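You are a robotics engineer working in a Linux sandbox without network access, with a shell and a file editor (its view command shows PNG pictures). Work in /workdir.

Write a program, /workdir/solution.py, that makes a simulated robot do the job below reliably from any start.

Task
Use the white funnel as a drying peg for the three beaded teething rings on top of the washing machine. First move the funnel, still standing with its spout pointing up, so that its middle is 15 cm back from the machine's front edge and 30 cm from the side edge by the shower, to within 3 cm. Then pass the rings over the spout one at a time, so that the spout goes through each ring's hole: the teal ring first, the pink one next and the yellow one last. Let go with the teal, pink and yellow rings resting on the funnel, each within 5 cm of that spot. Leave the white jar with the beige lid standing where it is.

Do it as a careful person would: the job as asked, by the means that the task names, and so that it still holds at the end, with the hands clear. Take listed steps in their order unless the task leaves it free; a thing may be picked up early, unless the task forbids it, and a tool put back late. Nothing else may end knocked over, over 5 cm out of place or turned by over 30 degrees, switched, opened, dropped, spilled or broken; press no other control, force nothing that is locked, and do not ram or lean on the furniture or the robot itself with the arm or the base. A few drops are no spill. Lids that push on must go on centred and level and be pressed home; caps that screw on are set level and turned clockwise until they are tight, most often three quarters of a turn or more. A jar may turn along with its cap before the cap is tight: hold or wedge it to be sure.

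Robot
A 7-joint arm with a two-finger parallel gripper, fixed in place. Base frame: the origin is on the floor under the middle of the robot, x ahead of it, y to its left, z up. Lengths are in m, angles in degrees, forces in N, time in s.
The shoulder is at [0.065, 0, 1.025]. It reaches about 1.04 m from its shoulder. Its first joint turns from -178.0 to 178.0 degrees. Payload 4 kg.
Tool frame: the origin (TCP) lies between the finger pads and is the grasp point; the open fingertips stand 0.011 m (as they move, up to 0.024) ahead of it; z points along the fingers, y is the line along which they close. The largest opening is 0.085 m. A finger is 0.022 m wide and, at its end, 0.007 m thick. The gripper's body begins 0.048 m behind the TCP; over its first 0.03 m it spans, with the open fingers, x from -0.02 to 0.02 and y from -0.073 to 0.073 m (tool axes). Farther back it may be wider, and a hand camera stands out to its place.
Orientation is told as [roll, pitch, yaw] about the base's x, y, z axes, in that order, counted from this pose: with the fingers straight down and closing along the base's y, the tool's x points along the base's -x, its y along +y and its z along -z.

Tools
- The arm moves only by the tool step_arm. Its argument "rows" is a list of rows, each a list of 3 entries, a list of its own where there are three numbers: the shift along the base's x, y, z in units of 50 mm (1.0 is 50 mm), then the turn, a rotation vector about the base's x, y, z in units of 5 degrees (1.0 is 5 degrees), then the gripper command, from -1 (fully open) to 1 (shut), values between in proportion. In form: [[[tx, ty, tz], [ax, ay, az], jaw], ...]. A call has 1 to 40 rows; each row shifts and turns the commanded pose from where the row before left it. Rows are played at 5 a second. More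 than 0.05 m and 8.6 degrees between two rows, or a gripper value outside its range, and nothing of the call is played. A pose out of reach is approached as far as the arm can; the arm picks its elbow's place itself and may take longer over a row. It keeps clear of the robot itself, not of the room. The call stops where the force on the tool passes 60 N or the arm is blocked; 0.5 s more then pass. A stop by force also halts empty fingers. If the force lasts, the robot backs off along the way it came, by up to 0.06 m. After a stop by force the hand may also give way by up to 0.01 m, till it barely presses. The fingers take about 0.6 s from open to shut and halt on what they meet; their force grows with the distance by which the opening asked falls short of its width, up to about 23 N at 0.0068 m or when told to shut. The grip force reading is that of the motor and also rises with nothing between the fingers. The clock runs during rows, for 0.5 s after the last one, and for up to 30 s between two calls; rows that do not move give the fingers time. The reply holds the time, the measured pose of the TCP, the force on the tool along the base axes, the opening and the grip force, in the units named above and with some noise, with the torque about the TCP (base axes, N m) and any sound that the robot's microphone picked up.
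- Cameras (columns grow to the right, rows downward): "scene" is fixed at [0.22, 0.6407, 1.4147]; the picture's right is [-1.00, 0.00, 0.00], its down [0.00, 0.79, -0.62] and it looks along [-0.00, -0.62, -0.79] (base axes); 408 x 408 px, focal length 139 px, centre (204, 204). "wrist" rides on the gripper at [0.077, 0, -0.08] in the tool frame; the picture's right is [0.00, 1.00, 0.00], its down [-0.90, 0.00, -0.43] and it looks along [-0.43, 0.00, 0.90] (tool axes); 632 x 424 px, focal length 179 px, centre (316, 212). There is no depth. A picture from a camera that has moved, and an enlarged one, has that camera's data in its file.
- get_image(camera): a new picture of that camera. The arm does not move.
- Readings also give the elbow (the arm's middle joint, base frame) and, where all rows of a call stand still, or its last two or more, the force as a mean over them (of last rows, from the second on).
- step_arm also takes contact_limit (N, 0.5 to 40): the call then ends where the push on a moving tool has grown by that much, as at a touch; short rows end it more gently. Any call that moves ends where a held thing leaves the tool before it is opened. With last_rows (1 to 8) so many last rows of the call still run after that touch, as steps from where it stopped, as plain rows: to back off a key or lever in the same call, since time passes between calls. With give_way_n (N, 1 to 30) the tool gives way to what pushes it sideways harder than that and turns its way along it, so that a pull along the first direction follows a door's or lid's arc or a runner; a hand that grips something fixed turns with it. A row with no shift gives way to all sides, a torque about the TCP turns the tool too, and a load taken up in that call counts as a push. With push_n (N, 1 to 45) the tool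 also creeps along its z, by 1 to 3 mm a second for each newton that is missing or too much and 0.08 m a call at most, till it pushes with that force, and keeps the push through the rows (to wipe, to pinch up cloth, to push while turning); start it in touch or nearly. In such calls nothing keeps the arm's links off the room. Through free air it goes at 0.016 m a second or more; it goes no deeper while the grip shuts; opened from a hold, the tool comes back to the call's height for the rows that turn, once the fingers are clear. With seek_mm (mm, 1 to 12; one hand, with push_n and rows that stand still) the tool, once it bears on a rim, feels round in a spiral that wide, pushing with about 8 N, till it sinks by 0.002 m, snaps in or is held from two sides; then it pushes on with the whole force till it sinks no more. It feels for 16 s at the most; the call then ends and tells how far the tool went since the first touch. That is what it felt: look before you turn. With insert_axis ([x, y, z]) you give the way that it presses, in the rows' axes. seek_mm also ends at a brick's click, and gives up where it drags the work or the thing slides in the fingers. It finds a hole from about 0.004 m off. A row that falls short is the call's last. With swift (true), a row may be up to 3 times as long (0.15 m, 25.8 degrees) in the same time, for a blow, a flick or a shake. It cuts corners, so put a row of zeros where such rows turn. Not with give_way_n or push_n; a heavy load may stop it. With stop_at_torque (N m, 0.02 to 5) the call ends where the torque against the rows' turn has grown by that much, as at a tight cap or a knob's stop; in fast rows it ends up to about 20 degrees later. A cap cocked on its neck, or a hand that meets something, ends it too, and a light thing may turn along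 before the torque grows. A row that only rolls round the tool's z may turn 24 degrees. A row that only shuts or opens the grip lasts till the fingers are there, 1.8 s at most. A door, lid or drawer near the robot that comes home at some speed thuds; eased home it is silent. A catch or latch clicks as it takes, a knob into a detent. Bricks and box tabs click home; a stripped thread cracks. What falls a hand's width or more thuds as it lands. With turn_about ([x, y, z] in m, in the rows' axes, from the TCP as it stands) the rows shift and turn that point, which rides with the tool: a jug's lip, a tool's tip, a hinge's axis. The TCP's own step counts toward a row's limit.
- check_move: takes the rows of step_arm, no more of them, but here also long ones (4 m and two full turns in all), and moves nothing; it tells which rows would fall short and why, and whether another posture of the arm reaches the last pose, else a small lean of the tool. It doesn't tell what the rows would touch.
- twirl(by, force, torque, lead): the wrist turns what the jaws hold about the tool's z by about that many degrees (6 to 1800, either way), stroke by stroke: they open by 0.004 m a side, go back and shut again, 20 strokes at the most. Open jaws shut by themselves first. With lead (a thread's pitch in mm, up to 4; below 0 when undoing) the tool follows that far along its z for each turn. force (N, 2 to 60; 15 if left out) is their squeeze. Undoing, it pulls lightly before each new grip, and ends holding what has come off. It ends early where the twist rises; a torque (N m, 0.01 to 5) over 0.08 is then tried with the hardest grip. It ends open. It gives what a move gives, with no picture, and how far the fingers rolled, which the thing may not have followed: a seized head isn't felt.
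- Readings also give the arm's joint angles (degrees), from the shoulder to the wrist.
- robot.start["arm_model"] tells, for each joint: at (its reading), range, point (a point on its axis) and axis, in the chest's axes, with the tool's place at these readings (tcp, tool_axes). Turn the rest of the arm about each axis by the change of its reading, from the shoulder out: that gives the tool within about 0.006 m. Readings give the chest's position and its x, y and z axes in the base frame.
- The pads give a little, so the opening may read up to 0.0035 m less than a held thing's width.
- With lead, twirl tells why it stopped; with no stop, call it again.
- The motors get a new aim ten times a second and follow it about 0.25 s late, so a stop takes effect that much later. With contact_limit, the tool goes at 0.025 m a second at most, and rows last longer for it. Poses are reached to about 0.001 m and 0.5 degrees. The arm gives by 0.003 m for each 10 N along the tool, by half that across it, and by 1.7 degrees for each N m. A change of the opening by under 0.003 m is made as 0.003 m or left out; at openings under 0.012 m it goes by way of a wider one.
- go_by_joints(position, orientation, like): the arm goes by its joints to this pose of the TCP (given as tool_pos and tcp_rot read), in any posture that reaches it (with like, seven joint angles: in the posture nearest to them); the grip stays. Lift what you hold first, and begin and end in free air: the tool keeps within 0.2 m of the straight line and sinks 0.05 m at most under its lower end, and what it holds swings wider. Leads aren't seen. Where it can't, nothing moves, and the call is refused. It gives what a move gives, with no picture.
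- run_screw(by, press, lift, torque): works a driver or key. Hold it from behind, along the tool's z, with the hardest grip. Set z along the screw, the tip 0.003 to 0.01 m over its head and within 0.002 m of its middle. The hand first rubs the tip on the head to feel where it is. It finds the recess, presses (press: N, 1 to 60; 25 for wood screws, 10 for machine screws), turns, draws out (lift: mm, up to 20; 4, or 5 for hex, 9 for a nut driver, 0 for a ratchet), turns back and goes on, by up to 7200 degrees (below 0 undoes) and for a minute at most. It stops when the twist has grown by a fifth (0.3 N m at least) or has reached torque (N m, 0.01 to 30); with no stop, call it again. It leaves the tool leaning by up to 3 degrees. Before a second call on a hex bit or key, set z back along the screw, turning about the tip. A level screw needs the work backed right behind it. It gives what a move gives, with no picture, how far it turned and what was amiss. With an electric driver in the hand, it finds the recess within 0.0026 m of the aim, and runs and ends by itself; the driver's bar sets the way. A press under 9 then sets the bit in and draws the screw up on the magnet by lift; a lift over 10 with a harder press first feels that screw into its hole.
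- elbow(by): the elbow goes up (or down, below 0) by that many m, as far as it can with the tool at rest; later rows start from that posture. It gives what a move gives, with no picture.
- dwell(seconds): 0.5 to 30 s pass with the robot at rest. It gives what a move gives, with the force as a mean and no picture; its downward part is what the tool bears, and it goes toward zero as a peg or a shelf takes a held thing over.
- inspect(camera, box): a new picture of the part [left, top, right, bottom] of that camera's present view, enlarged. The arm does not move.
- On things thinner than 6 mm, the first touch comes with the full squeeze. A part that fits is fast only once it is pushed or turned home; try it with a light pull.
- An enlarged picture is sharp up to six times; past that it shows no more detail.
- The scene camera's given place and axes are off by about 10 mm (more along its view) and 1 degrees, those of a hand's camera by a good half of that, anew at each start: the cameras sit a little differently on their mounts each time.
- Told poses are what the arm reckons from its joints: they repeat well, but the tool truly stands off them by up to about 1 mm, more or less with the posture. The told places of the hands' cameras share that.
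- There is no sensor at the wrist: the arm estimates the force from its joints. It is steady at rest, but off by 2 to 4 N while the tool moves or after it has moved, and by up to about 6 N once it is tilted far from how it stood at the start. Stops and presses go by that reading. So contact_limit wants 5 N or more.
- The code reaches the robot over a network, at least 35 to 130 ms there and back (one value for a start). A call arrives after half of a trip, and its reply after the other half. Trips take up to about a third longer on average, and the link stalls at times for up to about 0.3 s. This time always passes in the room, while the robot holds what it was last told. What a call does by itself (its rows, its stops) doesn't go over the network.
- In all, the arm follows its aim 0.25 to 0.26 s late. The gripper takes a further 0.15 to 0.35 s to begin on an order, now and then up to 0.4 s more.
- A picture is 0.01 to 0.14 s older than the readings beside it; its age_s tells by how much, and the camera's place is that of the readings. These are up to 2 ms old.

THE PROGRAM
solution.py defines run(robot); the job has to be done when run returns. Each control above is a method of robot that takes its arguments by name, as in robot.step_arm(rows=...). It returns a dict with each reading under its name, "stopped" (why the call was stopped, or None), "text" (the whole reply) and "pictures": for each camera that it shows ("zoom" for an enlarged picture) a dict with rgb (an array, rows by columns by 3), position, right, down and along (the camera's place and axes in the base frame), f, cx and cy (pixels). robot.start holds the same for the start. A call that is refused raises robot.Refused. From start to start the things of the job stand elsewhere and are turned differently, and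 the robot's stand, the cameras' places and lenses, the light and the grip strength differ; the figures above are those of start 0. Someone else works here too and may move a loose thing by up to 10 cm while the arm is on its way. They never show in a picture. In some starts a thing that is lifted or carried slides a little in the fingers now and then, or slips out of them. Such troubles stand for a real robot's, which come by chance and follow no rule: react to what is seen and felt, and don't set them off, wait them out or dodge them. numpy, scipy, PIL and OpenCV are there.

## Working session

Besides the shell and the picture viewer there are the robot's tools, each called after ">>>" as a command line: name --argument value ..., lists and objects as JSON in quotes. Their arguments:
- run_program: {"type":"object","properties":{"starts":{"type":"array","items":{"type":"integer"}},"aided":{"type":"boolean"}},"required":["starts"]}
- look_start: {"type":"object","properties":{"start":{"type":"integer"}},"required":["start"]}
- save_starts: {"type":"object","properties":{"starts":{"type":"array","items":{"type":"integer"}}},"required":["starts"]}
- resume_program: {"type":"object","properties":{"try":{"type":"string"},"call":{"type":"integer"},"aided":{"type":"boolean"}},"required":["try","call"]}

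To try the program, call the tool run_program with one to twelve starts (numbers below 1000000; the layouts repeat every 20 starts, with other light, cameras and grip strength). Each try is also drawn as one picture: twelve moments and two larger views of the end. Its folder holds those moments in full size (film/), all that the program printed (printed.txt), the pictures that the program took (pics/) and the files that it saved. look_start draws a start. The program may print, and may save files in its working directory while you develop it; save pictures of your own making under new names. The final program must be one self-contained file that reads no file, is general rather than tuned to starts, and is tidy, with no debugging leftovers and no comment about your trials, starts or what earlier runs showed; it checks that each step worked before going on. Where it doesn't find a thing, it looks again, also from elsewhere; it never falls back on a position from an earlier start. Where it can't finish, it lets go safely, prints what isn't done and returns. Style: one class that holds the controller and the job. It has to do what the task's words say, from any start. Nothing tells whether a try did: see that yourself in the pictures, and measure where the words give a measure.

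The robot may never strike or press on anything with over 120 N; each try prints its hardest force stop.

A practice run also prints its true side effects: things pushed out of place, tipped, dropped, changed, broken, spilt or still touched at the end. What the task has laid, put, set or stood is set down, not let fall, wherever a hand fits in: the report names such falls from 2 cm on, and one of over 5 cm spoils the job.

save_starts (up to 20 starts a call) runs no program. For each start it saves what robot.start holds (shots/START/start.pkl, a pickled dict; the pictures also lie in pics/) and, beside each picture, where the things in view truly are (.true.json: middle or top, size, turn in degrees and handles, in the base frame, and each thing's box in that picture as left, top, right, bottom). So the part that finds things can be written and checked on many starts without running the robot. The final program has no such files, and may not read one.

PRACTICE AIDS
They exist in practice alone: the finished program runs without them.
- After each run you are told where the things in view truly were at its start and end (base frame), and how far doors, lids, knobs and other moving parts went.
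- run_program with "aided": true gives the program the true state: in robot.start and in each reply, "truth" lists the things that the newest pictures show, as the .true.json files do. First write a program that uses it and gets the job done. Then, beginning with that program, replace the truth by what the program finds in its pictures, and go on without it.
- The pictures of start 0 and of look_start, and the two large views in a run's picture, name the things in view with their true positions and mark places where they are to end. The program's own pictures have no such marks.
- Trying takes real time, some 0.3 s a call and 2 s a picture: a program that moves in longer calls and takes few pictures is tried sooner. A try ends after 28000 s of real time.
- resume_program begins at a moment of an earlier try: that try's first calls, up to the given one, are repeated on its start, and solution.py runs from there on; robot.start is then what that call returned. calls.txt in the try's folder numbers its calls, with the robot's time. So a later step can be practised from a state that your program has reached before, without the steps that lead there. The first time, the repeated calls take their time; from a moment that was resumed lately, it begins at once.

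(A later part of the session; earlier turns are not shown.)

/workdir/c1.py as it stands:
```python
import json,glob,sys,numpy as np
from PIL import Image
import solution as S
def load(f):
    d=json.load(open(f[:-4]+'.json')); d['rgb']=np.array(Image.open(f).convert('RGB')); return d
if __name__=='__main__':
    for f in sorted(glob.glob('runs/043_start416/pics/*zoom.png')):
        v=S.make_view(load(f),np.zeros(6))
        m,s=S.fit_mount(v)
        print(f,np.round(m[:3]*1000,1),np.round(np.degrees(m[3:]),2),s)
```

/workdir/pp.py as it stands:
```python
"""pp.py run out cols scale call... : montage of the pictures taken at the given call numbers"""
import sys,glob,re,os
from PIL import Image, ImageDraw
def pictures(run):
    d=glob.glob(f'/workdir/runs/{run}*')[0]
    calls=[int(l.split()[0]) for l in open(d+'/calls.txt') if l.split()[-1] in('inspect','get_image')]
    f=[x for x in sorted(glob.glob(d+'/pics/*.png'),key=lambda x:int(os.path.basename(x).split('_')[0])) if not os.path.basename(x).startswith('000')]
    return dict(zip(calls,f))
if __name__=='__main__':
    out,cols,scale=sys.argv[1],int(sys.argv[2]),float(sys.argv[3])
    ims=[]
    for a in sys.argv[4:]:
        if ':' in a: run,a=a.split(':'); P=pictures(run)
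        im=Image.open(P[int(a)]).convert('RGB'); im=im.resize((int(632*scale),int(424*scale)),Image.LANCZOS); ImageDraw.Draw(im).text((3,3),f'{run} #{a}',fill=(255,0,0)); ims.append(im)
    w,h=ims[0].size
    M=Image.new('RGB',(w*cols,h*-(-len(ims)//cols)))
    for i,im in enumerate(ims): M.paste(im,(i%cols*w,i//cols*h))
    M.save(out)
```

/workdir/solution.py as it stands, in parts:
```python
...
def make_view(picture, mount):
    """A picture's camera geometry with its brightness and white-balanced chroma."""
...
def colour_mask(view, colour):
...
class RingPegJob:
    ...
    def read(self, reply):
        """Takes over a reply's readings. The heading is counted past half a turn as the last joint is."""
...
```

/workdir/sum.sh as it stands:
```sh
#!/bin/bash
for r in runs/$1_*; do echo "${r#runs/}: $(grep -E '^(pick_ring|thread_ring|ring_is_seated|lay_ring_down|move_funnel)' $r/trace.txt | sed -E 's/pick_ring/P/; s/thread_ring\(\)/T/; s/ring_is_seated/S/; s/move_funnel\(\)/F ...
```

>>> run_program --starts '[416,365,354,369,348,350,338,334,322,373,302,339]'

```text
start 416: the program ran to its end; ended at 191 s after 142 calls; force stops 0; side effects: none; picture: runs/044_start416/film.png
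truly, at the start (base frame, m): funnel middle [0.518, 0.224, 0.912], turned -38.0 degrees; washer top top [0.535, 0.327, 0.85], turned -45.0 degrees; teething ring middle [0.368, 0.46, 0.858], turned 129.0 degrees; teething ring middle [0.505, 0.494, 0.858], turned -144.0 degrees; teething ring middle [0.41, 0.354, 0.858], turned -135.0 degrees; scent bead jar middle [0.721, 0.293, 0.917], turned -160.0 degrees
truly, at the end (base frame, m): funnel middle [0.534, 0.325, 0.912], turned -40.0 degrees; washer top top [0.535, 0.327, 0.85], turned -45.0 degrees; teething ring middle [0.534, 0.326, 0.918], turned 6.0 degrees; teething ring middle [0.534, 0.325, 0.935], turned 80.0 degrees; teething ring middle [0.534, 0.326, 0.952], turned 127.0 degrees; scent bead jar middle [0.721, 0.293, 0.917], turned -160.0 degrees; jar lid middle [0.721, 0.293, 0.991], turned -160.0 degrees; washer program dial middle [0.412, 0.205, 0.783], turned to 0.0 degrees (shut 0.0, open 310.0); toilet roll middle [0.748, 0.506, 1.172], turned -25.0 degrees; toilet roll middle [0.644, 0.6, 1.172], turned -72.0 degrees
truly, parts that move: washer program dial turns from 0 (shut) to 310 (open) degrees: 0 at the start, 0 to 0 on the way, 0 at the end; detergent drawer slides from 0 (shut) to 170 (open) mm: 0 at the start, 0 to 0 on the way, 0 at the end; washer door turns from 0 (shut) to 125 (open) degrees: 0 at the start, 0 to 0 on the way, 0 at the end
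Done: the funnel is 3 mm from its spot and bears the rings in the order teal, pink, yellow.

start 365: the program ran to its end; ended at 177 s after 127 calls; force stops 0; side effects: none; picture: runs/044_start365/film.png
truly, at the start (base frame, m): funnel middle [0.577, 0.129, 0.912], turned 139.0 degrees; washer top top [0.465, 0.327, 0.85], turned -45.0 degrees; teething ring middle [0.228, 0.459, 0.858], turned -63.0 degrees; teething ring middle [0.315, 0.528, 0.858], turned 29.0 degrees; teething ring middle [0.296, 0.356, 0.858], turned 177.0 degrees; scent bead jar middle [0.631, 0.289, 0.917], turned 37.0 degrees; jar lid middle [0.631, 0.289, 0.991], turned 37.0 degrees; washer program dial middle [0.342, 0.205, 0.783], turned to 0.0 degrees (shut 0.0, open 310.0); toilet roll middle [0.677, 0.506, 1.172], turned -25.0 degrees; toilet roll middle [0.744, 0.431, 1.027], turned 147.0 degrees; toilet roll middle [0.667, 0.517, 1.027], turned 53.0 degrees; toilet roll middle [0.573, 0.6, 1.172], turned -72.0 degrees
truly, at the end (base frame, m): funnel middle [0.462, 0.324, 0.912], turned 139.0 degrees; washer top top [0.465, 0.327, 0.85], turned -45.0 degrees; teething ring middle [0.461, 0.325, 0.918], turned -176.0 degrees; teething ring middle [0.462, 0.325, 0.935], turned -117.0 degrees; teething ring middle [0.46, 0.325, 0.952], turned 63.0 degrees; scent bead jar middle [0.631, 0.289, 0.917], turned 37.0 degrees; jar lid middle [0.631, 0.289, 0.991], turned 37.0 degrees; washer program dial middle [0.342, 0.205, 0.783], turned to 0.0 degrees (shut 0.0, open 310.0); toilet roll middle [0.677, 0.506, 1.172], turned -25.0 degrees; toilet roll middle [0.573, 0.6, 1.172], turned -72.0 degrees
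truly, parts that move: washer program dial turns from 0 (shut) to 310 (open) degrees: 0 at the start, 0 to 0 on the way, 0 at the end; washer door turns from 0 (shut) to 125 (open) degrees: 0 at the start, 0 to 0 on the way, 0 at the end
Done: the funnel is 1 mm from its spot and bears the rings in the order teal, pink, yellow.

start 354: the program ran to its end; ended at 182 s after 131 calls; force stops 0; side effects: none; picture: runs/044_start354/film.png
truly, at the start (base frame, m): funnel middle [0.456, 0.213, 0.912], turned -45.0 degrees; washer top top [0.429, 0.292, 0.85], turned -45.0 degrees; teething ring middle [0.231, 0.381, 0.858], turned -32.0 degrees; teething ring middle [0.299, 0.49, 0.858], turned 118.0 degrees; teething ring middle [0.304, 0.318, 0.858], turned -135.0 degrees; scent bead jar middle [0.631, 0.261, 0.917], turned 93.0 degrees; jar lid middle [0.631, 0.261, 0.991], turned 93.0 degrees; washer program dial middle [0.306, 0.169, 0.783], turned to 0.0 degrees (shut 0.0, open 310.0); toilet roll middle [0.642, 0.471, 1.172], turned -25.0 degrees; toilet roll middle [0.538, 0.565, 1.172], turned -72.0 degrees
truly, at the end (base frame, m): funnel middle [0.428, 0.289, 0.912], turned -45.0 degrees; washer top top [0.429, 0.292, 0.85], turned -45.0 degrees; teething ring middle [0.427, 0.289, 0.918], turned -175.0 degrees; teething ring middle [0.428, 0.288, 0.935], turned 7.0 degrees; teething ring middle [0.428, 0.289, 0.952], turned 126.0 degrees; scent bead jar middle [0.631, 0.261, 0.917], turned 93.0 degrees; jar lid middle [0.631, 0.261, 0.991], turned 93.0 degrees; washer program dial middle [0.306, 0.169, 0.783], turned to 0.0 degrees (shut 0.0, open 310.0); toilet roll middle [0.642, 0.471, 1.172], turned -25.0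 degrees; toilet roll middle [0.538, 0.565, 1.172], turned -72.0 degrees
truly, parts that move: washer program dial turns from 0 (shut) to 310 (open) degrees: 0 at the start, 0 to 0 on the way, 0 at the end; detergent drawer slides from 0 (shut) to 170 (open) mm: 0 at the start, 0 to 0 on the way, 0 at the end; washer door turns from 0 (shut) to 125 (open) degrees: 0 at the start, 0 to 0 on the way, 0 at the end
Done: the funnel is 2 mm from its spot and bears the rings in the order teal, pink, yellow.

start 369: the program ran to its end; ended at 178 s after 131 calls; force stops 0; side effects: none; picture: runs/044_start369/film.png
truly, at the start (base frame, m): funnel middle [0.489, 0.183, 0.912], turned 138.0 degrees; washer top top [0.429, 0.292, 0.85], turned -45.0 degrees; teething ring middle [0.246, 0.438, 0.858], turned -156.0 degrees; teething ring middle [0.391, 0.476, 0.858], turned -9.0 degrees; teething ring middle [0.345, 0.383, 0.858], turned 131.0 degrees; scent bead jar middle [0.629, 0.132, 0.917], turned 138.0 degrees; jar lid middle [0.629, 0.132, 0.991], turned 138.0 degrees; washer program dial middle [0.306, 0.169, 0.783], turned to 0.0 degrees (shut 0.0, open 310.0); toilet roll middle [0.709, 0.395, 1.027], turned 147.0 degrees; toilet roll middle [0.631, 0.482, 1.027], turned 53.0 degrees; toilet roll middle [0.642, 0.471, 1.172], turned -25.0 degrees; toilet roll middle [0.544, 0.559, 1.027], turned -41.0 degrees; toilet roll middle [0.626, 0.479, 0.929], turned 6.0 degrees; toilet roll middle [0.708, 0.397, 0.929], turned 100.0 degrees; toilet roll middle [0.538, 0.565, 1.172], turned -72.0 degrees; toilet roll middle [0.793, 0.313, 1.027], turned -119.0 degrees
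truly, at the end (base frame, m): funnel middle [0.426, 0.288, 0.912], turned 138.0 degrees; washer top top [0.429, 0.292, 0.85], turned -45.0 degrees; teething ring middle [0.426, 0.289, 0.918], turned 61.0 degrees; teething ring middle [0.426, 0.288, 0.935], turned -151.0 degrees; teething ring middle [0.425, 0.289, 0.952], turned 62.0 degrees; scent bead jar middle [0.629, 0.132, 0.917], turned 138.0 degrees; jar lid middle [0.629, 0.132, 0.991], turned 138.0 degrees; washer program dial middle [0.306, 0.169, 0.783], turned to 0.0 degrees (shut 0.0, open 310.0); toilet roll middle [0.642, 0.471, 1.172], turned -25.0 degrees; toilet roll middle [0.538, 0.565, 1.172], turned -72.0 degrees
truly, parts that move: washer program dial turns from 0 (shut) to 310 (open) degrees: 0 at the start, 0 to 0 on the way, 0 at the end; detergent drawer slides from 0 (shut) to 170 (open) mm: 0 at the start, 0 to 0 on the way, 0 at the end
Done: the funnel is 0 mm from its spot and bears the rings in the order teal, pink, yellow.

start 348: the program ran to its end; ended at 181 s after 132 calls; force stops 0; side effects: none; picture: runs/044_start348/film.png
truly, at the start (base frame, m): funnel middle [0.571, 0.143, 0.912], turned -132.0 degrees; washer top top [0.465, 0.327, 0.85], turned -45.0 degrees; teething ring middle [0.279, 0.422, 0.858], turned -40.0 degrees; teething ring middle [0.331, 0.556, 0.858], turned 9.0 degrees; teething ring middle [0.339, 0.354, 0.858], turned -135.0 degrees; scent bead jar middle [0.641, 0.301, 0.917], turned 175.0 degrees; detergent drawer middle [0.267, 0.429, 0.764], slid to 0.0 (shut 0.0, open 0.17)
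truly, at the end (base frame, m): funnel middle [0.461, 0.325, 0.912], turned -132.0 degrees; teething ring middle [0.46, 0.327, 0.919], turned 174.0 degrees; teething ring middle [0.461, 0.326, 0.936], turned -115.0 degrees; teething ring middle [0.46, 0.327, 0.953], turned 123.0 degrees; scent bead jar middle [0.641, 0.301, 0.917], turned 175.0 degrees; jar lid middle [0.641, 0.301, 0.991], turned 175.0 degrees; washer program dial middle [0.342, 0.205, 0.783], turned to 0.0 degrees (shut 0.0, open 310.0); toilet roll middle [0.677, 0.506, 1.172], turned -25.0 degrees; toilet roll middle [0.573, 0.6, 1.172], turned -72.0 degrees
truly, parts that move: detergent drawer slides from 0 (shut) to 170 (open) mm: 0 at the start, 0 to 0 on the way, 0 at the end; washer program dial turns from 0 (shut) to 310 (open) degrees: 0 at the start, 0 to 0 on the way, 0 at the end; washer door turns from 0 (shut) to 125 (open) degrees: 0 at the start, 0 to 0 on the way, 0 at the end
Done: the funnel is 1 mm from its spot and bears the rings in the order teal, pink, yellow.

start 350: the program ran to its end; ended at 172 s after 132 calls; force stops 0; side effects: none; picture: runs/044_start350/film.png
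truly, at the start (base frame, m): funnel middle [0.619, 0.221, 0.912], turned 103.0 degrees; washer top top [0.5, 0.363, 0.85], turned -45.0 degrees; teething ring middle [0.259, 0.494, 0.858], turned 39.0 degrees; teething ring middle [0.353, 0.555, 0.858], turned -5.0 degrees; teething ring middle [0.382, 0.433, 0.858], turned -124.0 degrees; scent bead jar middle [0.696, 0.347, 0.917], turned 47.0 degrees; washer program dial middle [0.377, 0.24, 0.783], turned to 0.0 degrees (shut 0.0, open 310.0); detergent drawer middle [0.302, 0.464, 0.764], slid to 0.0 (shut 0.0, open 0.17)
truly, at the end (base frame, m): funnel middle [0.497, 0.361, 0.912], turned 105.0 degrees; teething ring middle [0.496, 0.363, 0.918], turned -87.0 degrees; teething ring middle [0.497, 0.36, 0.936], turned -118.0 degrees; teething ring middle [0.497, 0.362, 0.953], turned 124.0 degrees; scent bead jar middle [0.696, 0.347, 0.917], turned 47.0 degrees; jar lid middle [0.696, 0.347, 0.991], turned 47.0 degrees; washer program dial middle [0.377, 0.24, 0.783], turned to 0.0 degrees (shut 0.0, open 310.0); toilet roll middle [0.712, 0.542, 1.172], turned -25.0 degrees; toilet roll middle [0.609, 0.636, 1.172], turned -72.0 degrees
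truly, parts that move: washer program dial turns from 0 (shut) to 310 (open) degrees: 0 at the start, 0 to 0 on the way, 0 at the end; detergent drawer slides from 0 (shut) to 170 (open) mm: 0 at the start, 0 to 0 on the way, 0 at the end; washer door turns from 0 (shut) to 125 (open) degrees: 0 at the start, 0 to 0 on the way, 0 at the end
Done: the funnel is 2 mm from its spot and bears the rings in the order teal, pink, yellow.

start 338: the program ran to its end; ended at 209 s after 155 calls; force stops 0; side effects: none; picture: runs/044_start338/film.png
truly, at the start (base frame, m): funnel middle [0.474, 0.313, 0.912], turned 135.0 degrees; washer top top [0.464, 0.398, 0.85], turned -45.0 degrees; teething ring middle [0.241, 0.545, 0.858], turned -163.0 degrees; teething ring middle [0.387, 0.537, 0.858], turned 107.0 degrees; teething ring middle [0.34, 0.443, 0.858], turned -139.0 degrees; scent bead jar middle [0.718, 0.313, 0.917], turned -5.0 degrees; washer program dial middle [0.342, 0.275, 0.783], turned to 0.0 degrees (shut 0.0, open 310.0)
truly, at the end (base frame, m): funnel middle [0.462, 0.396, 0.912], turned 135.0 degrees; teething ring middle [0.462, 0.397, 0.918], turned 62.0 degrees; teething ring middle [0.462, 0.397, 0.935], turned 6.0 degrees; teething ring middle [0.462, 0.397, 0.952], turned 125.0 degrees; scent bead jar middle [0.718, 0.313, 0.917], turned -5.0 degrees; washer program dial middle [0.342, 0.275, 0.783], turned to 0.0 degrees (shut 0.0, open 310.0); jar lid middle [0.718, 0.313, 0.991], turned -5.0 degrees; toilet roll middle [0.677, 0.577, 1.172], turned -25.0 degrees; toilet roll middle [0.573, 0.671, 1.172], turned -72.0 degrees
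truly, parts that move: washer program dial turns from 0 (shut) to 310 (open) degrees: 0 at the start, 0 to 0 on the way, 0 at the end; detergent drawer slides from 0 (shut) to 170 (open) mm: 0 at the start, 0 to 0 on the way, 0 at the end; washer door turns from 0 (shut) to 125 (open) degrees: 0 at the start, 0 to 0 on the way, 0 at the end
Done: the funnel is 0 mm from its spot and bears the rings in the order teal, pink, yellow.

start 334: the program ran to its end; ended at 177 s after 131 calls; force stops 0; side effects: none; picture: runs/044_start334/film.png
truly, at the start (base frame, m): funnel middle [0.456, 0.213, 0.912], turned -45.0 degrees; washer top top [0.429, 0.292, 0.85], turned -45.0 degrees; teething ring middle [0.231, 0.381, 0.858], turned -32.0 degrees; teething ring middle [0.299, 0.49, 0.858], turned 118.0 degrees; teething ring middle [0.304, 0.318, 0.858], turned -135.0 degrees; scent bead jar middle [0.631, 0.261, 0.917], turned 93.0 degrees; jar lid middle [0.631, 0.261, 0.991], turned 93.0 degrees; washer program dial middle [0.306, 0.169, 0.783], turned to 0.0 degrees (shut 0.0, open 310.0); toilet roll middle [0.642, 0.471, 1.172], turned -25.0 degrees; toilet roll middle [0.538, 0.565, 1.172], turned -72.0 degrees
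truly, at the end (base frame, m): funnel middle [0.427, 0.29, 0.912], turned -45.0 degrees; teething ring middle [0.427, 0.291, 0.918], turned -176.0 degrees; teething ring middle [0.427, 0.29, 0.935], turned 7.0 degrees; teething ring middle [0.427, 0.289, 0.952], turned 127.0 degrees; scent bead jar middle [0.631, 0.261, 0.917], turned 93.0 degrees; jar lid middle [0.631, 0.261, 0.991], turned 93.0 degrees; washer program dial middle [0.306, 0.169, 0.783], turned to 0.0 degrees (shut 0.0, open 310.0); toilet roll middle [0.642, 0.471, 1.172], turned -25.0 degrees; toilet roll middle [0.538, 0.565, 1.172], turned -72.0 degrees
truly, parts that move: washer program dial turns from 0 (shut) to 310 (open) degrees: 0 at the start, 0 to 0 on the way, 0 at the end; detergent drawer slides from 0 (shut) to 170 (open) mm: 0 at the start, 0 to 0 on the way, 0 at the end; washer door turns from 0 (shut) to 125 (open) degrees: 0 at the start, 0 to 0 on the way, 0 at the end
Done: the funnel is 1 mm from its spot and bears the rings in the order teal, pink, yellow.

start 322: the program ran to its end; ended at 187 s after 137 calls; force stops 0; side effects: none; picture: runs/044_start322/film.png
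truly, at the start (base frame, m): funnel middle [0.621, 0.137, 0.912], turned -142.0 degrees; washer top top [0.465, 0.327, 0.85], turned -45.0 degrees; teething ring middle [0.242, 0.423, 0.858], turned 59.0 degrees; teething ring middle [0.332, 0.543, 0.858], turned -113.0 degrees; teething ring middle [0.334, 0.371, 0.858], turned 70.0 degrees; scent bead jar middle [0.709, 0.228, 0.917], turned -50.0 degrees; detergent drawer middle [0.267, 0.429, 0.764], slid to 0.0 (shut 0.0, open 0.17)
truly, at the end (base frame, m): funnel middle [0.461, 0.323, 0.912], turned -139.0 degrees; teething ring middle [0.46, 0.324, 0.918], turned -119.0 degrees; teething ring middle [0.46, 0.323, 0.935], turned 121.0 degrees; teething ring middle [0.46, 0.327, 0.952], turned -58.0 degrees; scent bead jar middle [0.709, 0.228, 0.917], turned -50.0 degrees; washer program dial middle [0.342, 0.205, 0.783], turned to 0.0 degrees (shut 0.0, open 310.0); jar lid middle [0.709, 0.228, 0.991], turned -50.0 degrees; toilet roll middle [0.677, 0.506, 1.172], turned -25.0 degrees; toilet roll middle [0.573, 0.6, 1.172], turned -72.0 degrees
truly, parts that move: detergent drawer slides from 0 (shut) to 170 (open) mm: 0 at the start, 0 to 0 on the way, 0 at the end; washer program dial turns from 0 (shut) to 310 (open) degrees: 0 at the start, 0 to 0 on the way, 0 at the end; washer door turns from 0 (shut) to 125 (open) degrees: 0 at the start, 0 to 0 on the way, 0 at the end
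Done: the funnel is 0 mm from its spot and bears the rings in the order teal, pink, yellow.

start 373: the program ran to its end; ended at 193 s after 141 calls; force stops 0; side effects: none; picture: runs/044_start373/film.png
truly, at the start (base frame, m): funnel middle [0.667, 0.127, 0.912], turned -130.0 degrees; washer top top [0.535, 0.327, 0.85], turned -45.0 degrees; teething ring middle [0.312, 0.446, 0.858], turned 178.0 degrees; teething ring middle [0.51, 0.539, 0.858], turned 87.0 degrees; teething ring middle [0.411, 0.294, 0.858], turned 129.0 degrees; scent bead jar middle [0.707, 0.31, 0.917], turned 99.0 degrees; detergent drawer middle [0.337, 0.429, 0.764], slid to 0.0 (shut 0.0, open 0.17); washer program dial middle [0.412, 0.205, 0.783], turned to 0.0 degrees (shut 0.0, open 310.0); toilet roll middle [0.644, 0.6, 1.172], turned -72.0 degrees
truly, at the end (base frame, m): funnel middle [0.538, 0.32, 0.912], turned -135.0 degrees; teething ring middle [0.537, 0.322, 0.918], turned 64.0 degrees; teething ring middle [0.538, 0.321, 0.935], turned -55.0 degrees; teething ring middle [0.536, 0.321, 0.952], turned 66.0 degrees; scent bead jar middle [0.707, 0.31, 0.917], turned 99.0 degrees; jar lid middle [0.707, 0.31, 0.991], turned 99.0 degrees; washer program dial middle [0.412, 0.205, 0.783], turned to 0.0 degrees (shut 0.0, open 310.0); toilet roll middle [0.748, 0.506, 1.172], turned -25.0 degrees; toilet roll middle [0.644, 0.6, 1.172], turned -72.0 degrees
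truly, parts that move: detergent drawer slides from 0 (shut) to 170 (open) mm: 0 at the start, 0 to 0 on the way, 0 at the end; washer program dial turns from 0 (shut) to 310 (open) degrees: 0 at the start, 0 to 0 on the way, 0 at the end; washer door turns from 0 (shut) to 125 (open) degrees: 0 at the start, 0 to 0 on the way, 0 at the end
Done: the funnel is 1 mm from its spot and bears the rings in the order teal, pink, yellow.

start 302: the program ran to its end; ended at 181 s after 129 calls; force stops 0; side effects: none; picture: runs/044_start302/film.png
truly, at the start (base frame, m): funnel middle [0.621, 0.137, 0.912], turned -142.0 degrees; washer top top [0.465, 0.327, 0.85], turned -45.0 degrees; teething ring middle [0.242, 0.423, 0.858], turned 59.0 degrees; teething ring middle [0.332, 0.543, 0.858], turned -113.0 degrees; teething ring middle [0.334, 0.371, 0.858], turned 70.0 degrees; scent bead jar middle [0.709, 0.229, 0.917], turned -50.0 degrees; jar lid middle [0.709, 0.229, 0.991], turned -50.0 degrees; washer program dial middle [0.342, 0.205, 0.783], turned to 0.0 degrees (shut 0.0, open 310.0); toilet roll middle [0.677, 0.506, 1.172], turned -25.0 degrees
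truly, at the end (base frame, m): funnel middle [0.464, 0.319, 0.912], turned -142.0 degrees; washer top top [0.465, 0.327, 0.85], turned -45.0 degrees; teething ring middle [0.463, 0.321, 0.919], turned -114.0 degrees; teething ring middle [0.464, 0.32, 0.936], turned 127.0 degrees; teething ring middle [0.463, 0.321, 0.953], turned -52.0 degrees; scent bead jar middle [0.709, 0.229, 0.917], turned -50.0 degrees; washer program dial middle [0.342, 0.205, 0.783], turned to 0.0 degrees (shut 0.0, open 310.0); jar lid middle [0.709, 0.229, 0.991], turned -50.0 degrees; toilet roll middle [0.677, 0.506, 1.172], turned -25.0 degrees; toilet roll middle [0.573, 0.6, 1.172], turned -72.0 degrees
truly, parts that move: washer program dial turns from 0 (shut) to 310 (open) degrees: 0 at the start, 0 to 0 on the way, 0 at the end; washer door turns from 0 (shut) to 125 (open) degrees: 0 at the start, 0 to 0 on the way, 0 at the end
Done: the funnel is 2 mm from its spot and bears the rings in the order teal, pink, yellow.

start 339: the program ran to its end; ended at 409 s after 274 calls; force stops 0; side effects: none; picture: runs/044_start339/film.png
truly, at the start (base frame, m): funnel middle [0.626, 0.289, 0.912], turned -49.0 degrees; washer top top [0.535, 0.327, 0.85], turned -45.0 degrees; teething ring middle [0.311, 0.414, 0.858], turned 86.0 degrees; teething ring middle [0.423, 0.593, 0.858], turned 22.0 degrees; teething ring middle [0.405, 0.465, 0.858], turned 119.0 degrees; scent bead jar middle [0.748, 0.235, 0.917], turned 53.0 degrees; washer program dial middle [0.412, 0.205, 0.783], turned to 0.0 degrees (shut 0.0, open 310.0); jar lid middle [0.748, 0.235, 0.991], turned 53.0 degrees
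truly, at the end (base frame, m): funnel middle [0.531, 0.322, 0.912], turned -47.0 degrees; teething ring middle [0.531, 0.323, 0.918], turned -31.0 degrees; teething ring middle [0.53, 0.322, 0.935], turned 6.0 degrees; teething ring middle [0.405, 0.465, 0.858], turned 119.0 degrees; scent bead jar middle [0.748, 0.235, 0.917], turned 53.0 degrees; jar lid middle [0.748, 0.235, 0.991], turned 53.0 degrees; toilet roll middle [0.737, 0.517, 1.027], turned 53.0 degrees; toilet roll middle [0.65, 0.594, 1.027], turned -41.0 degrees; toilet roll middle [0.732, 0.515, 0.929], turned 6.0 degrees; toilet roll middle [0.815, 0.431, 1.027], turned 147.0 degrees; toilet roll middle [0.748, 0.506, 1.172], turned -25.0 degrees; toilet roll middle [0.654, 0.6, 0.929], turned -88.0 degrees; washer program dial middle [0.412, 0.205, 0.783], turned to 0.0 degrees (shut 0.0, open 310.0); toilet roll middle [0.644, 0.6, 1.172], turned -72.0 degrees; toilet roll middle [0.814, 0.432, 0.929], turned 100.0 degrees; detergent drawer middle [0.337, 0.429, 0.764], slid to 0.0 (shut 0.0, open 0.17)
truly, parts that move: washer program dial turns from 0 (shut) to 310 (open) degrees: 0 at the start, 0 to 0 on the way, 0 at the end; detergent drawer slides from 0 (shut) to 170 (open) mm: 0 at the start, 0 to 0 on the way, 0 at the end; washer door turns from 0 (shut) to 125 (open) degrees: 0 at the start, 0 to 0 on the way, 0 at the end
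Stopped: too many tries came to nothing. Not in place: pink, yellow.
```

```bash
cd /workdir && ./sum.sh 044; grep -n "ring_is_seated" runs/044_start339/trace.txt | head; grep -vE '^#[0-9]+ t=' runs/044_start339/trace.txt | sed -n 85,150p | cut -c1-220
```

```text
044_start302: F Pt T St Pp T Sp Py T Sy  | 
044_start322: F F Pt T St Pp T Sp Py T Sy  | 
044_start334: F Pt T St Pp T Sp Py T Sy  | 
044_start338: F Pt T St Pp T Sp Py T! Sy! Py T Sy  | #112 z0.9048 w0.0049 left;
044_start339: F Pt T St Pp T Sp! Pp! Pp! Pp! Pp! Pp! Pp! Pp! Pp! Pp! Pp T Sp! Pp! Pp! Pp! Pp! Pp! Pp! Pp! Pp! Pp T Sp! Pp! Pp!  | 
044_start348: F Pt T St Pp T Sp Py T Sy  | 
044_start350: F Pt T St Pp T Sp Py T Sy  | #23 z0.9641 w0.0169 the force on the tool changed by as much as was as;#54 z0.9412 w0.0706 the force on the tool changed by as much as was as;
044_start354: F Pt T St Pp T Sp Py T Sy  | 
044_start365: F Pt T St Pp T Sp Py T Sy  | 
044_start369: F Pt T St Pp T Sp Py T Sy  | 
044_start373: F Pt T St Pp T Sp Py! Py T Sy  | 
044_start416: F F Pt T St Pp T Sp Py T Sy  | #50 z0.8718 w0.0612 left;#118 z0.8719 w0.062 left;
101:ring_is_seated(teal) -> True
157:ring_is_seated(pink) -> False
338:ring_is_seated(pink) -> False
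505:ring_is_seated(pink) -> False
fit_ring(pink, [0.4977, 0.3646, 1.0026], [-0.8018, -0.5976, -0.0], 0.7682) -> {centre=[0.4986, 0.3628, 1.0015] normal=[-0.1202, -0.0381, 0.992]}
#85 inspect
fit_ring(pink, [0.5297, 0.3231, 1.0025], [-0.8018, -0.5976, -0.0], 0.7682) -> {centre=[0.53, 0.3221, 1.0001] normal=[-0.0839, -0.0359, 0.9958]}
#87 inspect
fit_ring(pink, [0.5299, 0.3233, 0.965], [-0.8018, -0.5976, -0.0], 0.7682) -> {centre=[0.5306, 0.3224, 0.963] normal=[-0.0842, -0.0359, 0.9958]}
thread_ring() -> True
#94 inspect
spot_spout([0.5304, 0.3221, 0.975], 0.04) -> [0.5307, 0.3224, 0.975]
fit_ring(pink, [0.5307, 0.3224, 0.935]) -> None
ring_is_seated(pink) -> False
#96 inspect
spot_funnel() -> ([0.5299, 0.3214, 0.975], 0.8164)
note_things() -> {'pink', 'yellow'}
survey({'pink', 'funnel', 'yellow'}) -> None
best_heading() -> -8.946
#99 get_image
note_things() -> {'pink', 'yellow'}
tip_over({view}, pink) -> False
#100 inspect
fit_ring(pink, [0.5193, 0.3192, 0.8585]) -> None
pick_ring(pink) -> False
#102 inspect
spot_funnel() -> ([0.5292, 0.3221, 0.975], 0.9106)
note_things() -> {'pink', 'yellow'}
survey({'pink', 'funnel', 'yellow'}) -> None
best_heading() -> -8.946
#105 get_image
note_things() -> {'pink', 'yellow'}
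tip_over({view}, pink) -> False
#106 inspect
fit_ring(pink, [0.5193, 0.3192, 0.8585]) -> None
pick_ring(pink) -> False
#108 inspect
spot_funnel() -> ([0.5292, 0.3221, 0.975], 0.9739)
note_things() -> {'pink', 'yellow', 'jar'}
survey({'pink', 'funnel', 'yellow'}) -> None
best_heading() -> -4.753
#111 get_image
note_things() -> {'pink', 'yellow'}
tip_over({view}, pink) -> False
#112 inspect
fit_ring(pink, [0.5193, 0.3164, 0.8585]) -> None
pick_ring(pink) -> False
#114 inspect
spot_funnel() -> ([0.5292, 0.3221, 0.975], 0.7322)
note_things() -> {'pink', 'yellow'}
survey({'pink', 'funnel', 'yellow'}) -> None
best_heading() -> -8.946
#117 get_image
note_things() -> {'pink', 'yellow'}
tip_over({view}, pink) -> False
#118 inspect
fit_ring(pink, [0.5193, 0.3192, 0.8585]) -> None
pick_ring(pink) -> False
#120 inspect
spot_funnel() -> ([0.5292, 0.3221, 0.975], 0.8959)
note_things() -> {'pink', 'yellow'}
survey({'pink', 'funnel', 'yellow'}) -> None
best_heading() -> -8.946
#123 get_image
note_things() -> {'pink', 'yellow'}
tip_over({view}, pink) -> False
#124 inspect
fit_ring(pink, [0.5178, 0.3207, 0.8585]) -> None
pick_ring(pink) -> False
#126 inspect
```

```bash
cd /workdir && grep -E "^fit_ring\(pink|^ring_is|^pick_ring\(pink\) -> True" -B1 runs/044_start339/trace.txt | grep -v '^--' | cut -c1-200 | sed -n 1,12p; grep -B4 "ring_is_seated" runs/044_start339/trace.txt | grep inspect; python3 pp.py /tmp/m.png 2 1 044_start339:94 100 87 85
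```

```text
fit_ring(teal, [0.5308, 0.3222, 0.918]) -> {centre=[0.529, 0.324, 0.9211] normal=[-0.0653, 0.0861, 0.9941]}
ring_is_seated(teal) -> True
#67 inspect
fit_ring(pink, [0.4248, 0.5932, 0.8585]) -> {centre=[0.422, 0.5925, 0.8615] normal=[-0.0174, -0.0279, 0.9995]}
#70 inspect
fit_ring(pink, [0.422, 0.5925, 0.8585]) -> {centre=[0.4223, 0.5927, 0.8596] normal=[-0.0174, -0.0111, 0.9998]}
#76 t=97.6 n=5 [0.4223, 0.5904, 0.905] [-0.2, 20.0, -81.2] F[0.7, -0.1, -2.4] w=0.0507 g=26.3 j=[55, 49, 7, 60, -24, 60, 58]  
pick_ring(pink) -> True
#77 inspect
fit_ring(pink, [0.4218, 0.5934, 0.8923], [0.988, 0.1542, -0.0033], 0.7682) -> {centre=[0.4212, 0.5947, 0.8908] normal=[0.0898, -0.0152, 0.9958]}
#83 inspect
fit_ring(pink, [0.4977, 0.3646, 1.0026], [-0.8018, -0.5976, -0.0], 0.7682) -> {centre=[0.4986, 0.3628, 1.0015] normal=[-0.1202, -0.0381, 0.992]}
#61 inspect
#94 inspect
#181 inspect
#262 inspect
```

View /tmp/m.png

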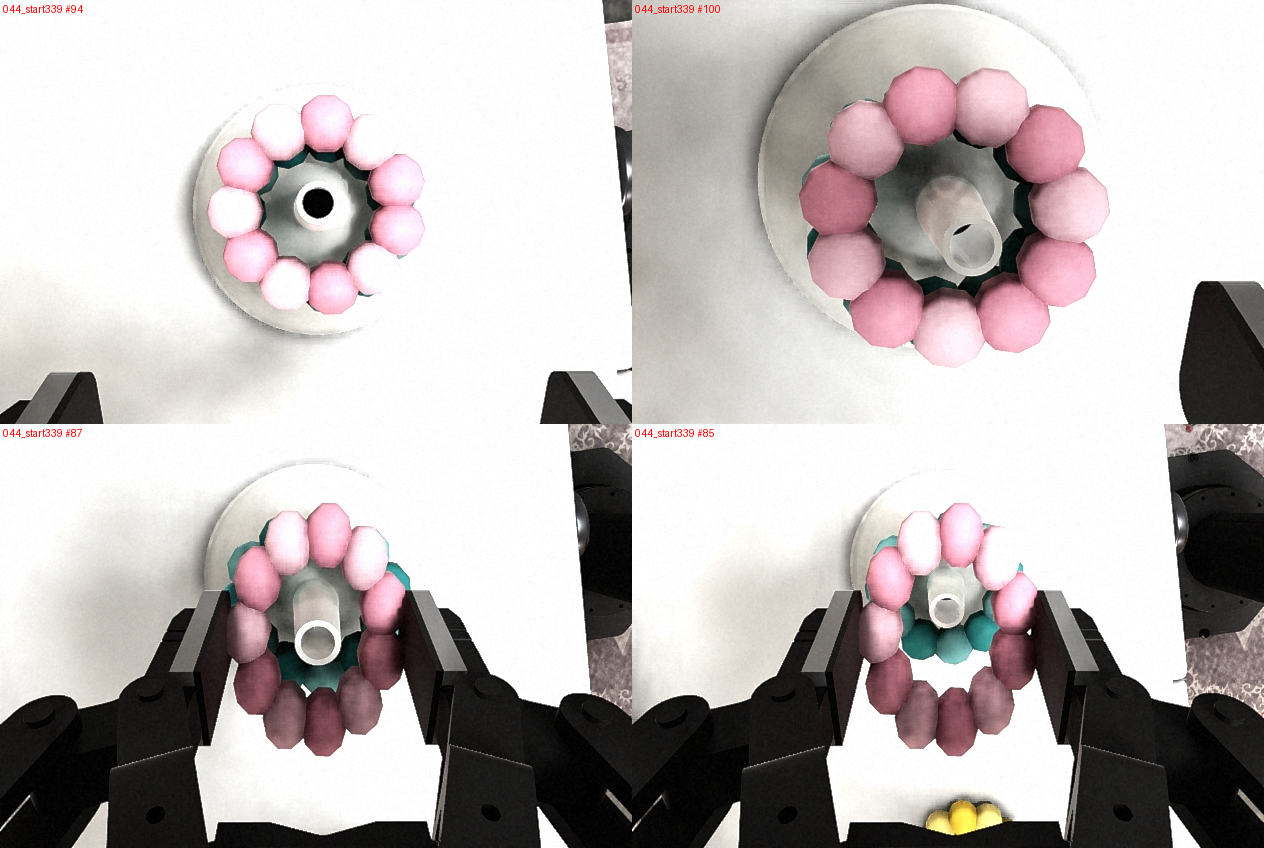

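```bash
cd /workdir && cat > c5.py <<'EOF'
import numpy as np,cv2,re,pickle,glob,sys
from c1 import load
from pp import pictures
import solution as S
def mount_of(run):
    t=open(glob.glob(f'runs/{run}*')[0]+'/trace.txt').read()
    l=[x for x in t.split('\n') if x.startswith('fit_mount')][-1]
    return np.array(eval(re.search(r'\[.*\]',l).group(0)))
if __name__=='__main__':
    run='044_start339'; P=pictures(run); m=mount_of(run)
    ims=[]
    for c in (94,181,262,67,70,83):
        p=load(P[c]); v=S.make_view(p,m)
        mask=S.colour_mask(v,'pink')
        rgb=p['rgb'].copy()
        print(c,'sat',np.mean(rgb.min(2)>=250).round(2), np.percentile(rgb.reshape(-1,3),[50,90],axis=0).tolist())
        e=mask>cv2.erode(mask.astype(np.uint8),np.ones((3,3),np.uint8))
        rgb[e]=(0,0,255); ims.append(rgb)
    cv2.imwrite('/tmp/m.png',np.vstack([np.hstack(ims[i:i+2]) for i in (0,2,4)])[...,::-1])
    p=load(P[94]); print(p['rgb'][132,250:305:4].tolist()); print(p['rgb'][140,350:400:4].tolist())
EOF
python3 c5.py
```

```text
94 sat 0.68 [[254.0, 254.0, 254.0], [255.0, 255.0, 255.0]]
181 sat 0.63 [[254.0, 253.0, 253.0], [255.0, 255.0, 255.0]]
262 sat 0.61 [[253.0, 253.0, 253.0], [255.0, 255.0, 255.0]]
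67 sat 0.15 [[172.0, 156.0, 153.0], [255.0, 254.0, 254.0]]
70 sat 0.04 [[126.0, 105.0, 104.0], [224.0, 211.0, 209.0]]
83 sat 0.34 [[212.0, 206.0, 196.0], [255.0, 255.0, 255.0]]
[[206, 186, 181], [255, 210, 221], [255, 240, 252], [255, 255, 255], [255, 255, 255], [253, 253, 253], [255, 255, 255], [255, 255, 255], [255, 255, 255], [253, 255, 255], [253, 254, 255], [255, 255, 254], [255, 250, 254], [255, 237, 251]]
[[254, 214, 226], [253, 243, 254], [255, 255, 255], [255, 255, 255], [255, 255, 255], [255, 255, 255], [255, 254, 255], [254, 253, 253], [255, 255, 255], [255, 255, 255], [254, 255, 255], [255, 255, 255], [253, 253, 253]]
```

View /tmp/m.png

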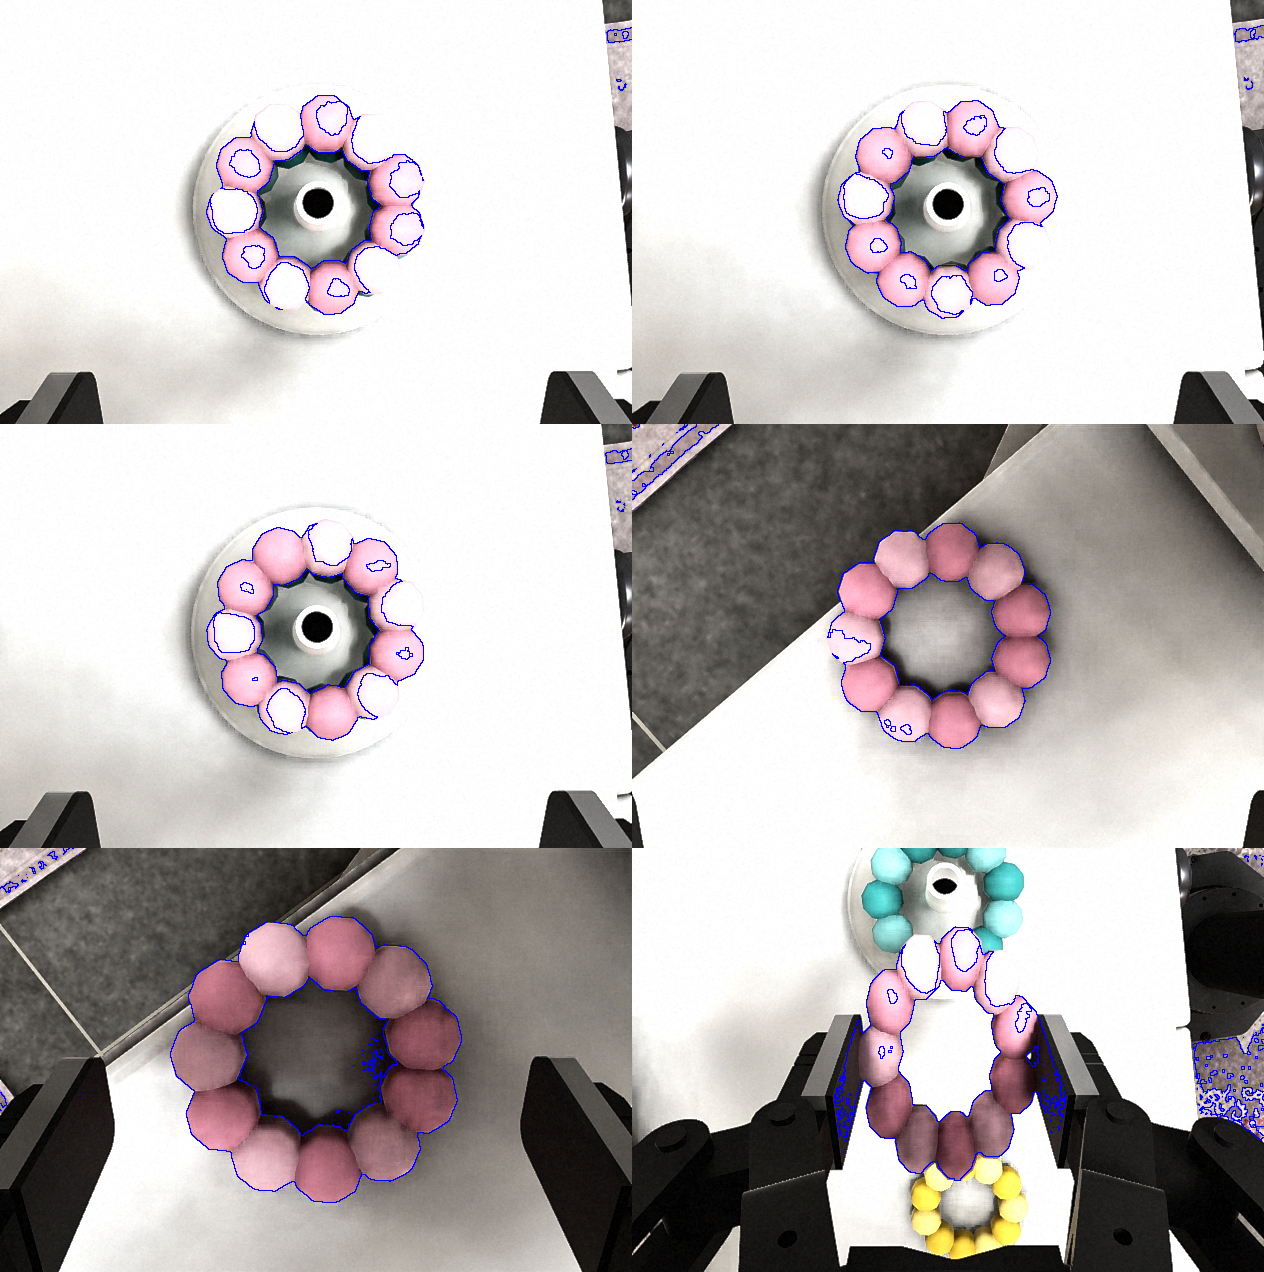

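```bash
cd /workdir && ls runs | sed 's/_start.*//' | sort | uniq -c | tr '\n' ' '; for r in 020 021 027 040 044; do echo $r $(ls runs/${r}_*/pics 2>/dev/null | wc -l); done; cat > c6.py <<'EOF'
"""collect fit_ring calls of traced runs"""
import numpy as np,re,glob,pickle
from pp import pictures
from c5 import mount_of
out=[]
for d in sorted(glob.glob('runs/0[2-9]*_start*')):
    run=d[5:]
    try: t=open(d+'/trace.txt').read().split('\n'); P=pictures(run); m=mount_of(run)
    except Exception as e: continue
    if not P or run[:3] in('041','042'): continue
    last=None
    for i,l in enumerate(t):
        g=re.match(r'#(\d+) (inspect|get_image)',l)
        if g: last=int(g.group(1))
        g=re.match(r'fit_ring\((\w+), (.*)\) -> (.*)',l)
        if g and last in P:
            args=eval('['+g.group(2)+']')
            res=None if g.group(3)=='None' else [np.array(eval(x)) for x in re.findall(r'\[.*?\]',g.group(3))]
            kind='held' if len(args)>1 else 'seat' if t[i+1].startswith('ring_is_seated') else 'loose'
            out.append(dict(run=run,call=last,file=P[last],mount=m,colour=g.group(1),args=args,res=res,kind=kind))
pickle.dump(out,open('fits.pkl','wb'))
import collections
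print(len(out),collections.Counter((o['kind'],o['colour'],o['res'] is None) for o in out), collections.Counter(o['run'][:3] for o in out))
EOF
python3 c6.py
```

```text
      1 002      12 003       1 004       1 005       1 006       1 007       1 008       1 009       6 010      12 011       6 012       6 013       6 014       1 015       1 016       1 017       1 018       1 019      12 020      12 021      12 027       1 028       1 029       1 030       1 031       1 032       1 033       1 034       1 035       1 036       1 037       1 038       1 039      12 040       1 041       1 042      12 043      12 044 020 0
021 0
027 1139
040 1133
044 1235
820 Counter({('held', 'pink', False): 155, ('held', 'yellow', False): 147, ('held', 'teal', False): 145, ('loose', 'pink', False): 84, ('loose', 'yellow', False): 78, ('loose', 'teal', False): 73, ('seat', 'teal', False): 36, ('seat', 'pink', False): 35, ('seat', 'yellow', False): 35, ('loose', 'pink', True): 21, ('seat', 'pink', True): 5, ('seat', 'yellow', True): 3, ('loose', 'yellow', True): 2, ('loose', 'teal', True): 1}) Counter({'044': 286, '040': 269, '027': 265})
```

```bash
cd /workdir && cat > c7.py <<'EOF'
import pickle,numpy as np,glob,sys
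res=[]
lo=int(sys.argv[1]) if len(sys.argv)>1 else 0
for d in sorted(glob.glob('shots/*'),key=lambda d:int(d.split('/')[1])):
    n=int(d.split('/')[1])
    if n<lo: continue
    P=pickle.load(open(d+'/start.pkl','rb'))['pictures']
    w=np.asarray(P['wrist']['rgb']).astype(float); s=np.asarray(P['scene']['rgb']).astype(float)
    g=w.mean(2); b=(g>np.percentile(g,60))&(w.max(2)<250)
    wb=np.median(w[b]/g[b][:,None],0) if b.any() else np.ones(3)
    res.append((n,g.mean(),np.percentile(g,90),np.mean(w.min(2)>=250),s.mean(),wb))
R=sorted(res,key=lambda r:-r[3])
for r in R[:14]: print(r[0],np.round(r[1:5],2),np.round(r[5],3))
print('dark')
for r in sorted(res,key=lambda r:r[2])[:8]: print(r[0],np.round(r[1:5],2),np.round(r[5],3))
print([(r[0],np.round(r[1:5],2)) for r in res if r[0]==339])
EOF
python3 c7.py
```

```text
339 [1.3692e+02 2.5433e+02 1.6000e-01 1.2118e+02] [1.016 1.009 0.975]
323 [1.2450e+02 2.4767e+02 8.0000e-02 1.2399e+02] [1.013 0.991 0.996]
347 [1.3545e+02 2.5100e+02 7.0000e-02 1.5364e+02] [1.029 1.016 0.952]
360 [1.2810e+02 2.5000e+02 7.0000e-02 1.3059e+02] [1.045 1.001 0.954]
117 [1.2015e+02 2.3233e+02 5.0000e-02 1.6540e+02] [1.002 1.017 0.976]
358 [1.2900e+02 2.3867e+02 5.0000e-02 1.5428e+02] [1.021 0.996 0.983]
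324 [1.1074e+02 2.4133e+02 4.0000e-02 1.3076e+02] [1.026 0.997 0.975]
126 [1.3357e+02 2.3733e+02 4.0000e-02 1.3200e+02] [0.983 1.007 1.01 ]
2 [1.2480e+02 2.2467e+02 3.0000e-02 1.4837e+02] [1.006 1.002 0.99 ]
321 [1.1301e+02 2.0433e+02 3.0000e-02 1.2761e+02] [0.996 0.994 1.009]
197 [1.0686e+02 2.0500e+02 3.0000e-02 1.3170e+02] [1.017 0.998 0.983]
118 [1.1092e+02 2.0333e+02 2.0000e-02 1.3923e+02] [1.035 1.002 0.964]
12 [1.1012e+02 2.1300e+02 2.0000e-02 1.3730e+02] [0.998 0.998 1.004]
356 [1.1419e+02 2.1767e+02 2.0000e-02 1.4921e+02] [1.019 1.003 0.977]
dark
378 [ 78.32 153.33   0.    90.45] [1.01  1.017 0.967]
333 [ 80.46 157.67   0.   111.26] [1.006 0.986 1.008]
368 [ 86.45 164.1    0.   115.16] [1.054 1.017 0.925]
137 [ 86.2  165.33   0.   136.13] [1.014 1.    0.985]
343 [ 81.41 165.67   0.   143.27] [1.003 1.016 0.98 ]
373 [ 86.17 166.33   0.   131.26] [1.019 1.005 0.972]
106 [ 85.85 168.67   0.   105.32] [1.01  1.024 0.965]
310 [ 81.7  169.33   0.    92.1 ] [0.973 1.014 1.013]
[(339, array([1.3692e+02, 2.5433e+02, 1.6000e-01, 1.2118e+02]))]
```

```bash
cd /workdir && cat > c8.py <<'EOF'
import pickle,numpy as np,sys
from c1 import load
import solution as S
F=pickle.load(open('fits.pkl','rb'))
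for o in F:
    if o['res'] is None and not (o['run']=='044_start339' and o['kind']=='loose'): print(o['run'],o['call'],o['kind'],o['colour'])
EOF
python3 c8.py
```

```text
027_start311 95 seat pink
027_start311 175 seat yellow
027_start366 67 loose pink
040_start401 36 loose teal
040_start402 91 seat pink
040_start407 70 loose pink
040_start408 101 loose yellow
040_start411 127 seat yellow
044_start338 120 seat yellow
044_start339 94 seat pink
044_start339 181 seat pink
044_start339 262 seat pink
044_start373 104 loose yellow
```

```bash
cd /workdir && python3 pp.py /tmp/m.png 3 0.65 027_start311:95 175 027_start366:67 040_start401:36 040_start402:91 040_start407:70 040_start408:101 040_start411:127 044_start338:120 044_start373:104; ./sum.sh 040_start40[1278]x 2>/dev/null; ./sum.sh 040 | grep -E '40[1278]'
```

```text
040_start40[1278]x_*:  | 
040_start401: F Pt! Pt T St Pp T Sp Py T Sy  | 
040_start402: F Pt T St Pp T! Sp! Pp T Sp Py T Sy  | #26 z0.9648 w0.0168 the force on the tool changed by as much as was as;#27 z0.9647 w0.0168 the force on the tool changed by as much as was as;#58 z0.9408 w0.0632 the force on the tool changed by as much as was as;#83 z0.9052 w0.0291 left;
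040_start407: F Pt T St Pp! Pp T Sp Py T Sy  | 
040_start408: F Pt T St Pp T Sp Py! Py T Sy  | #114 z0.8715 w0.0636 left;
```

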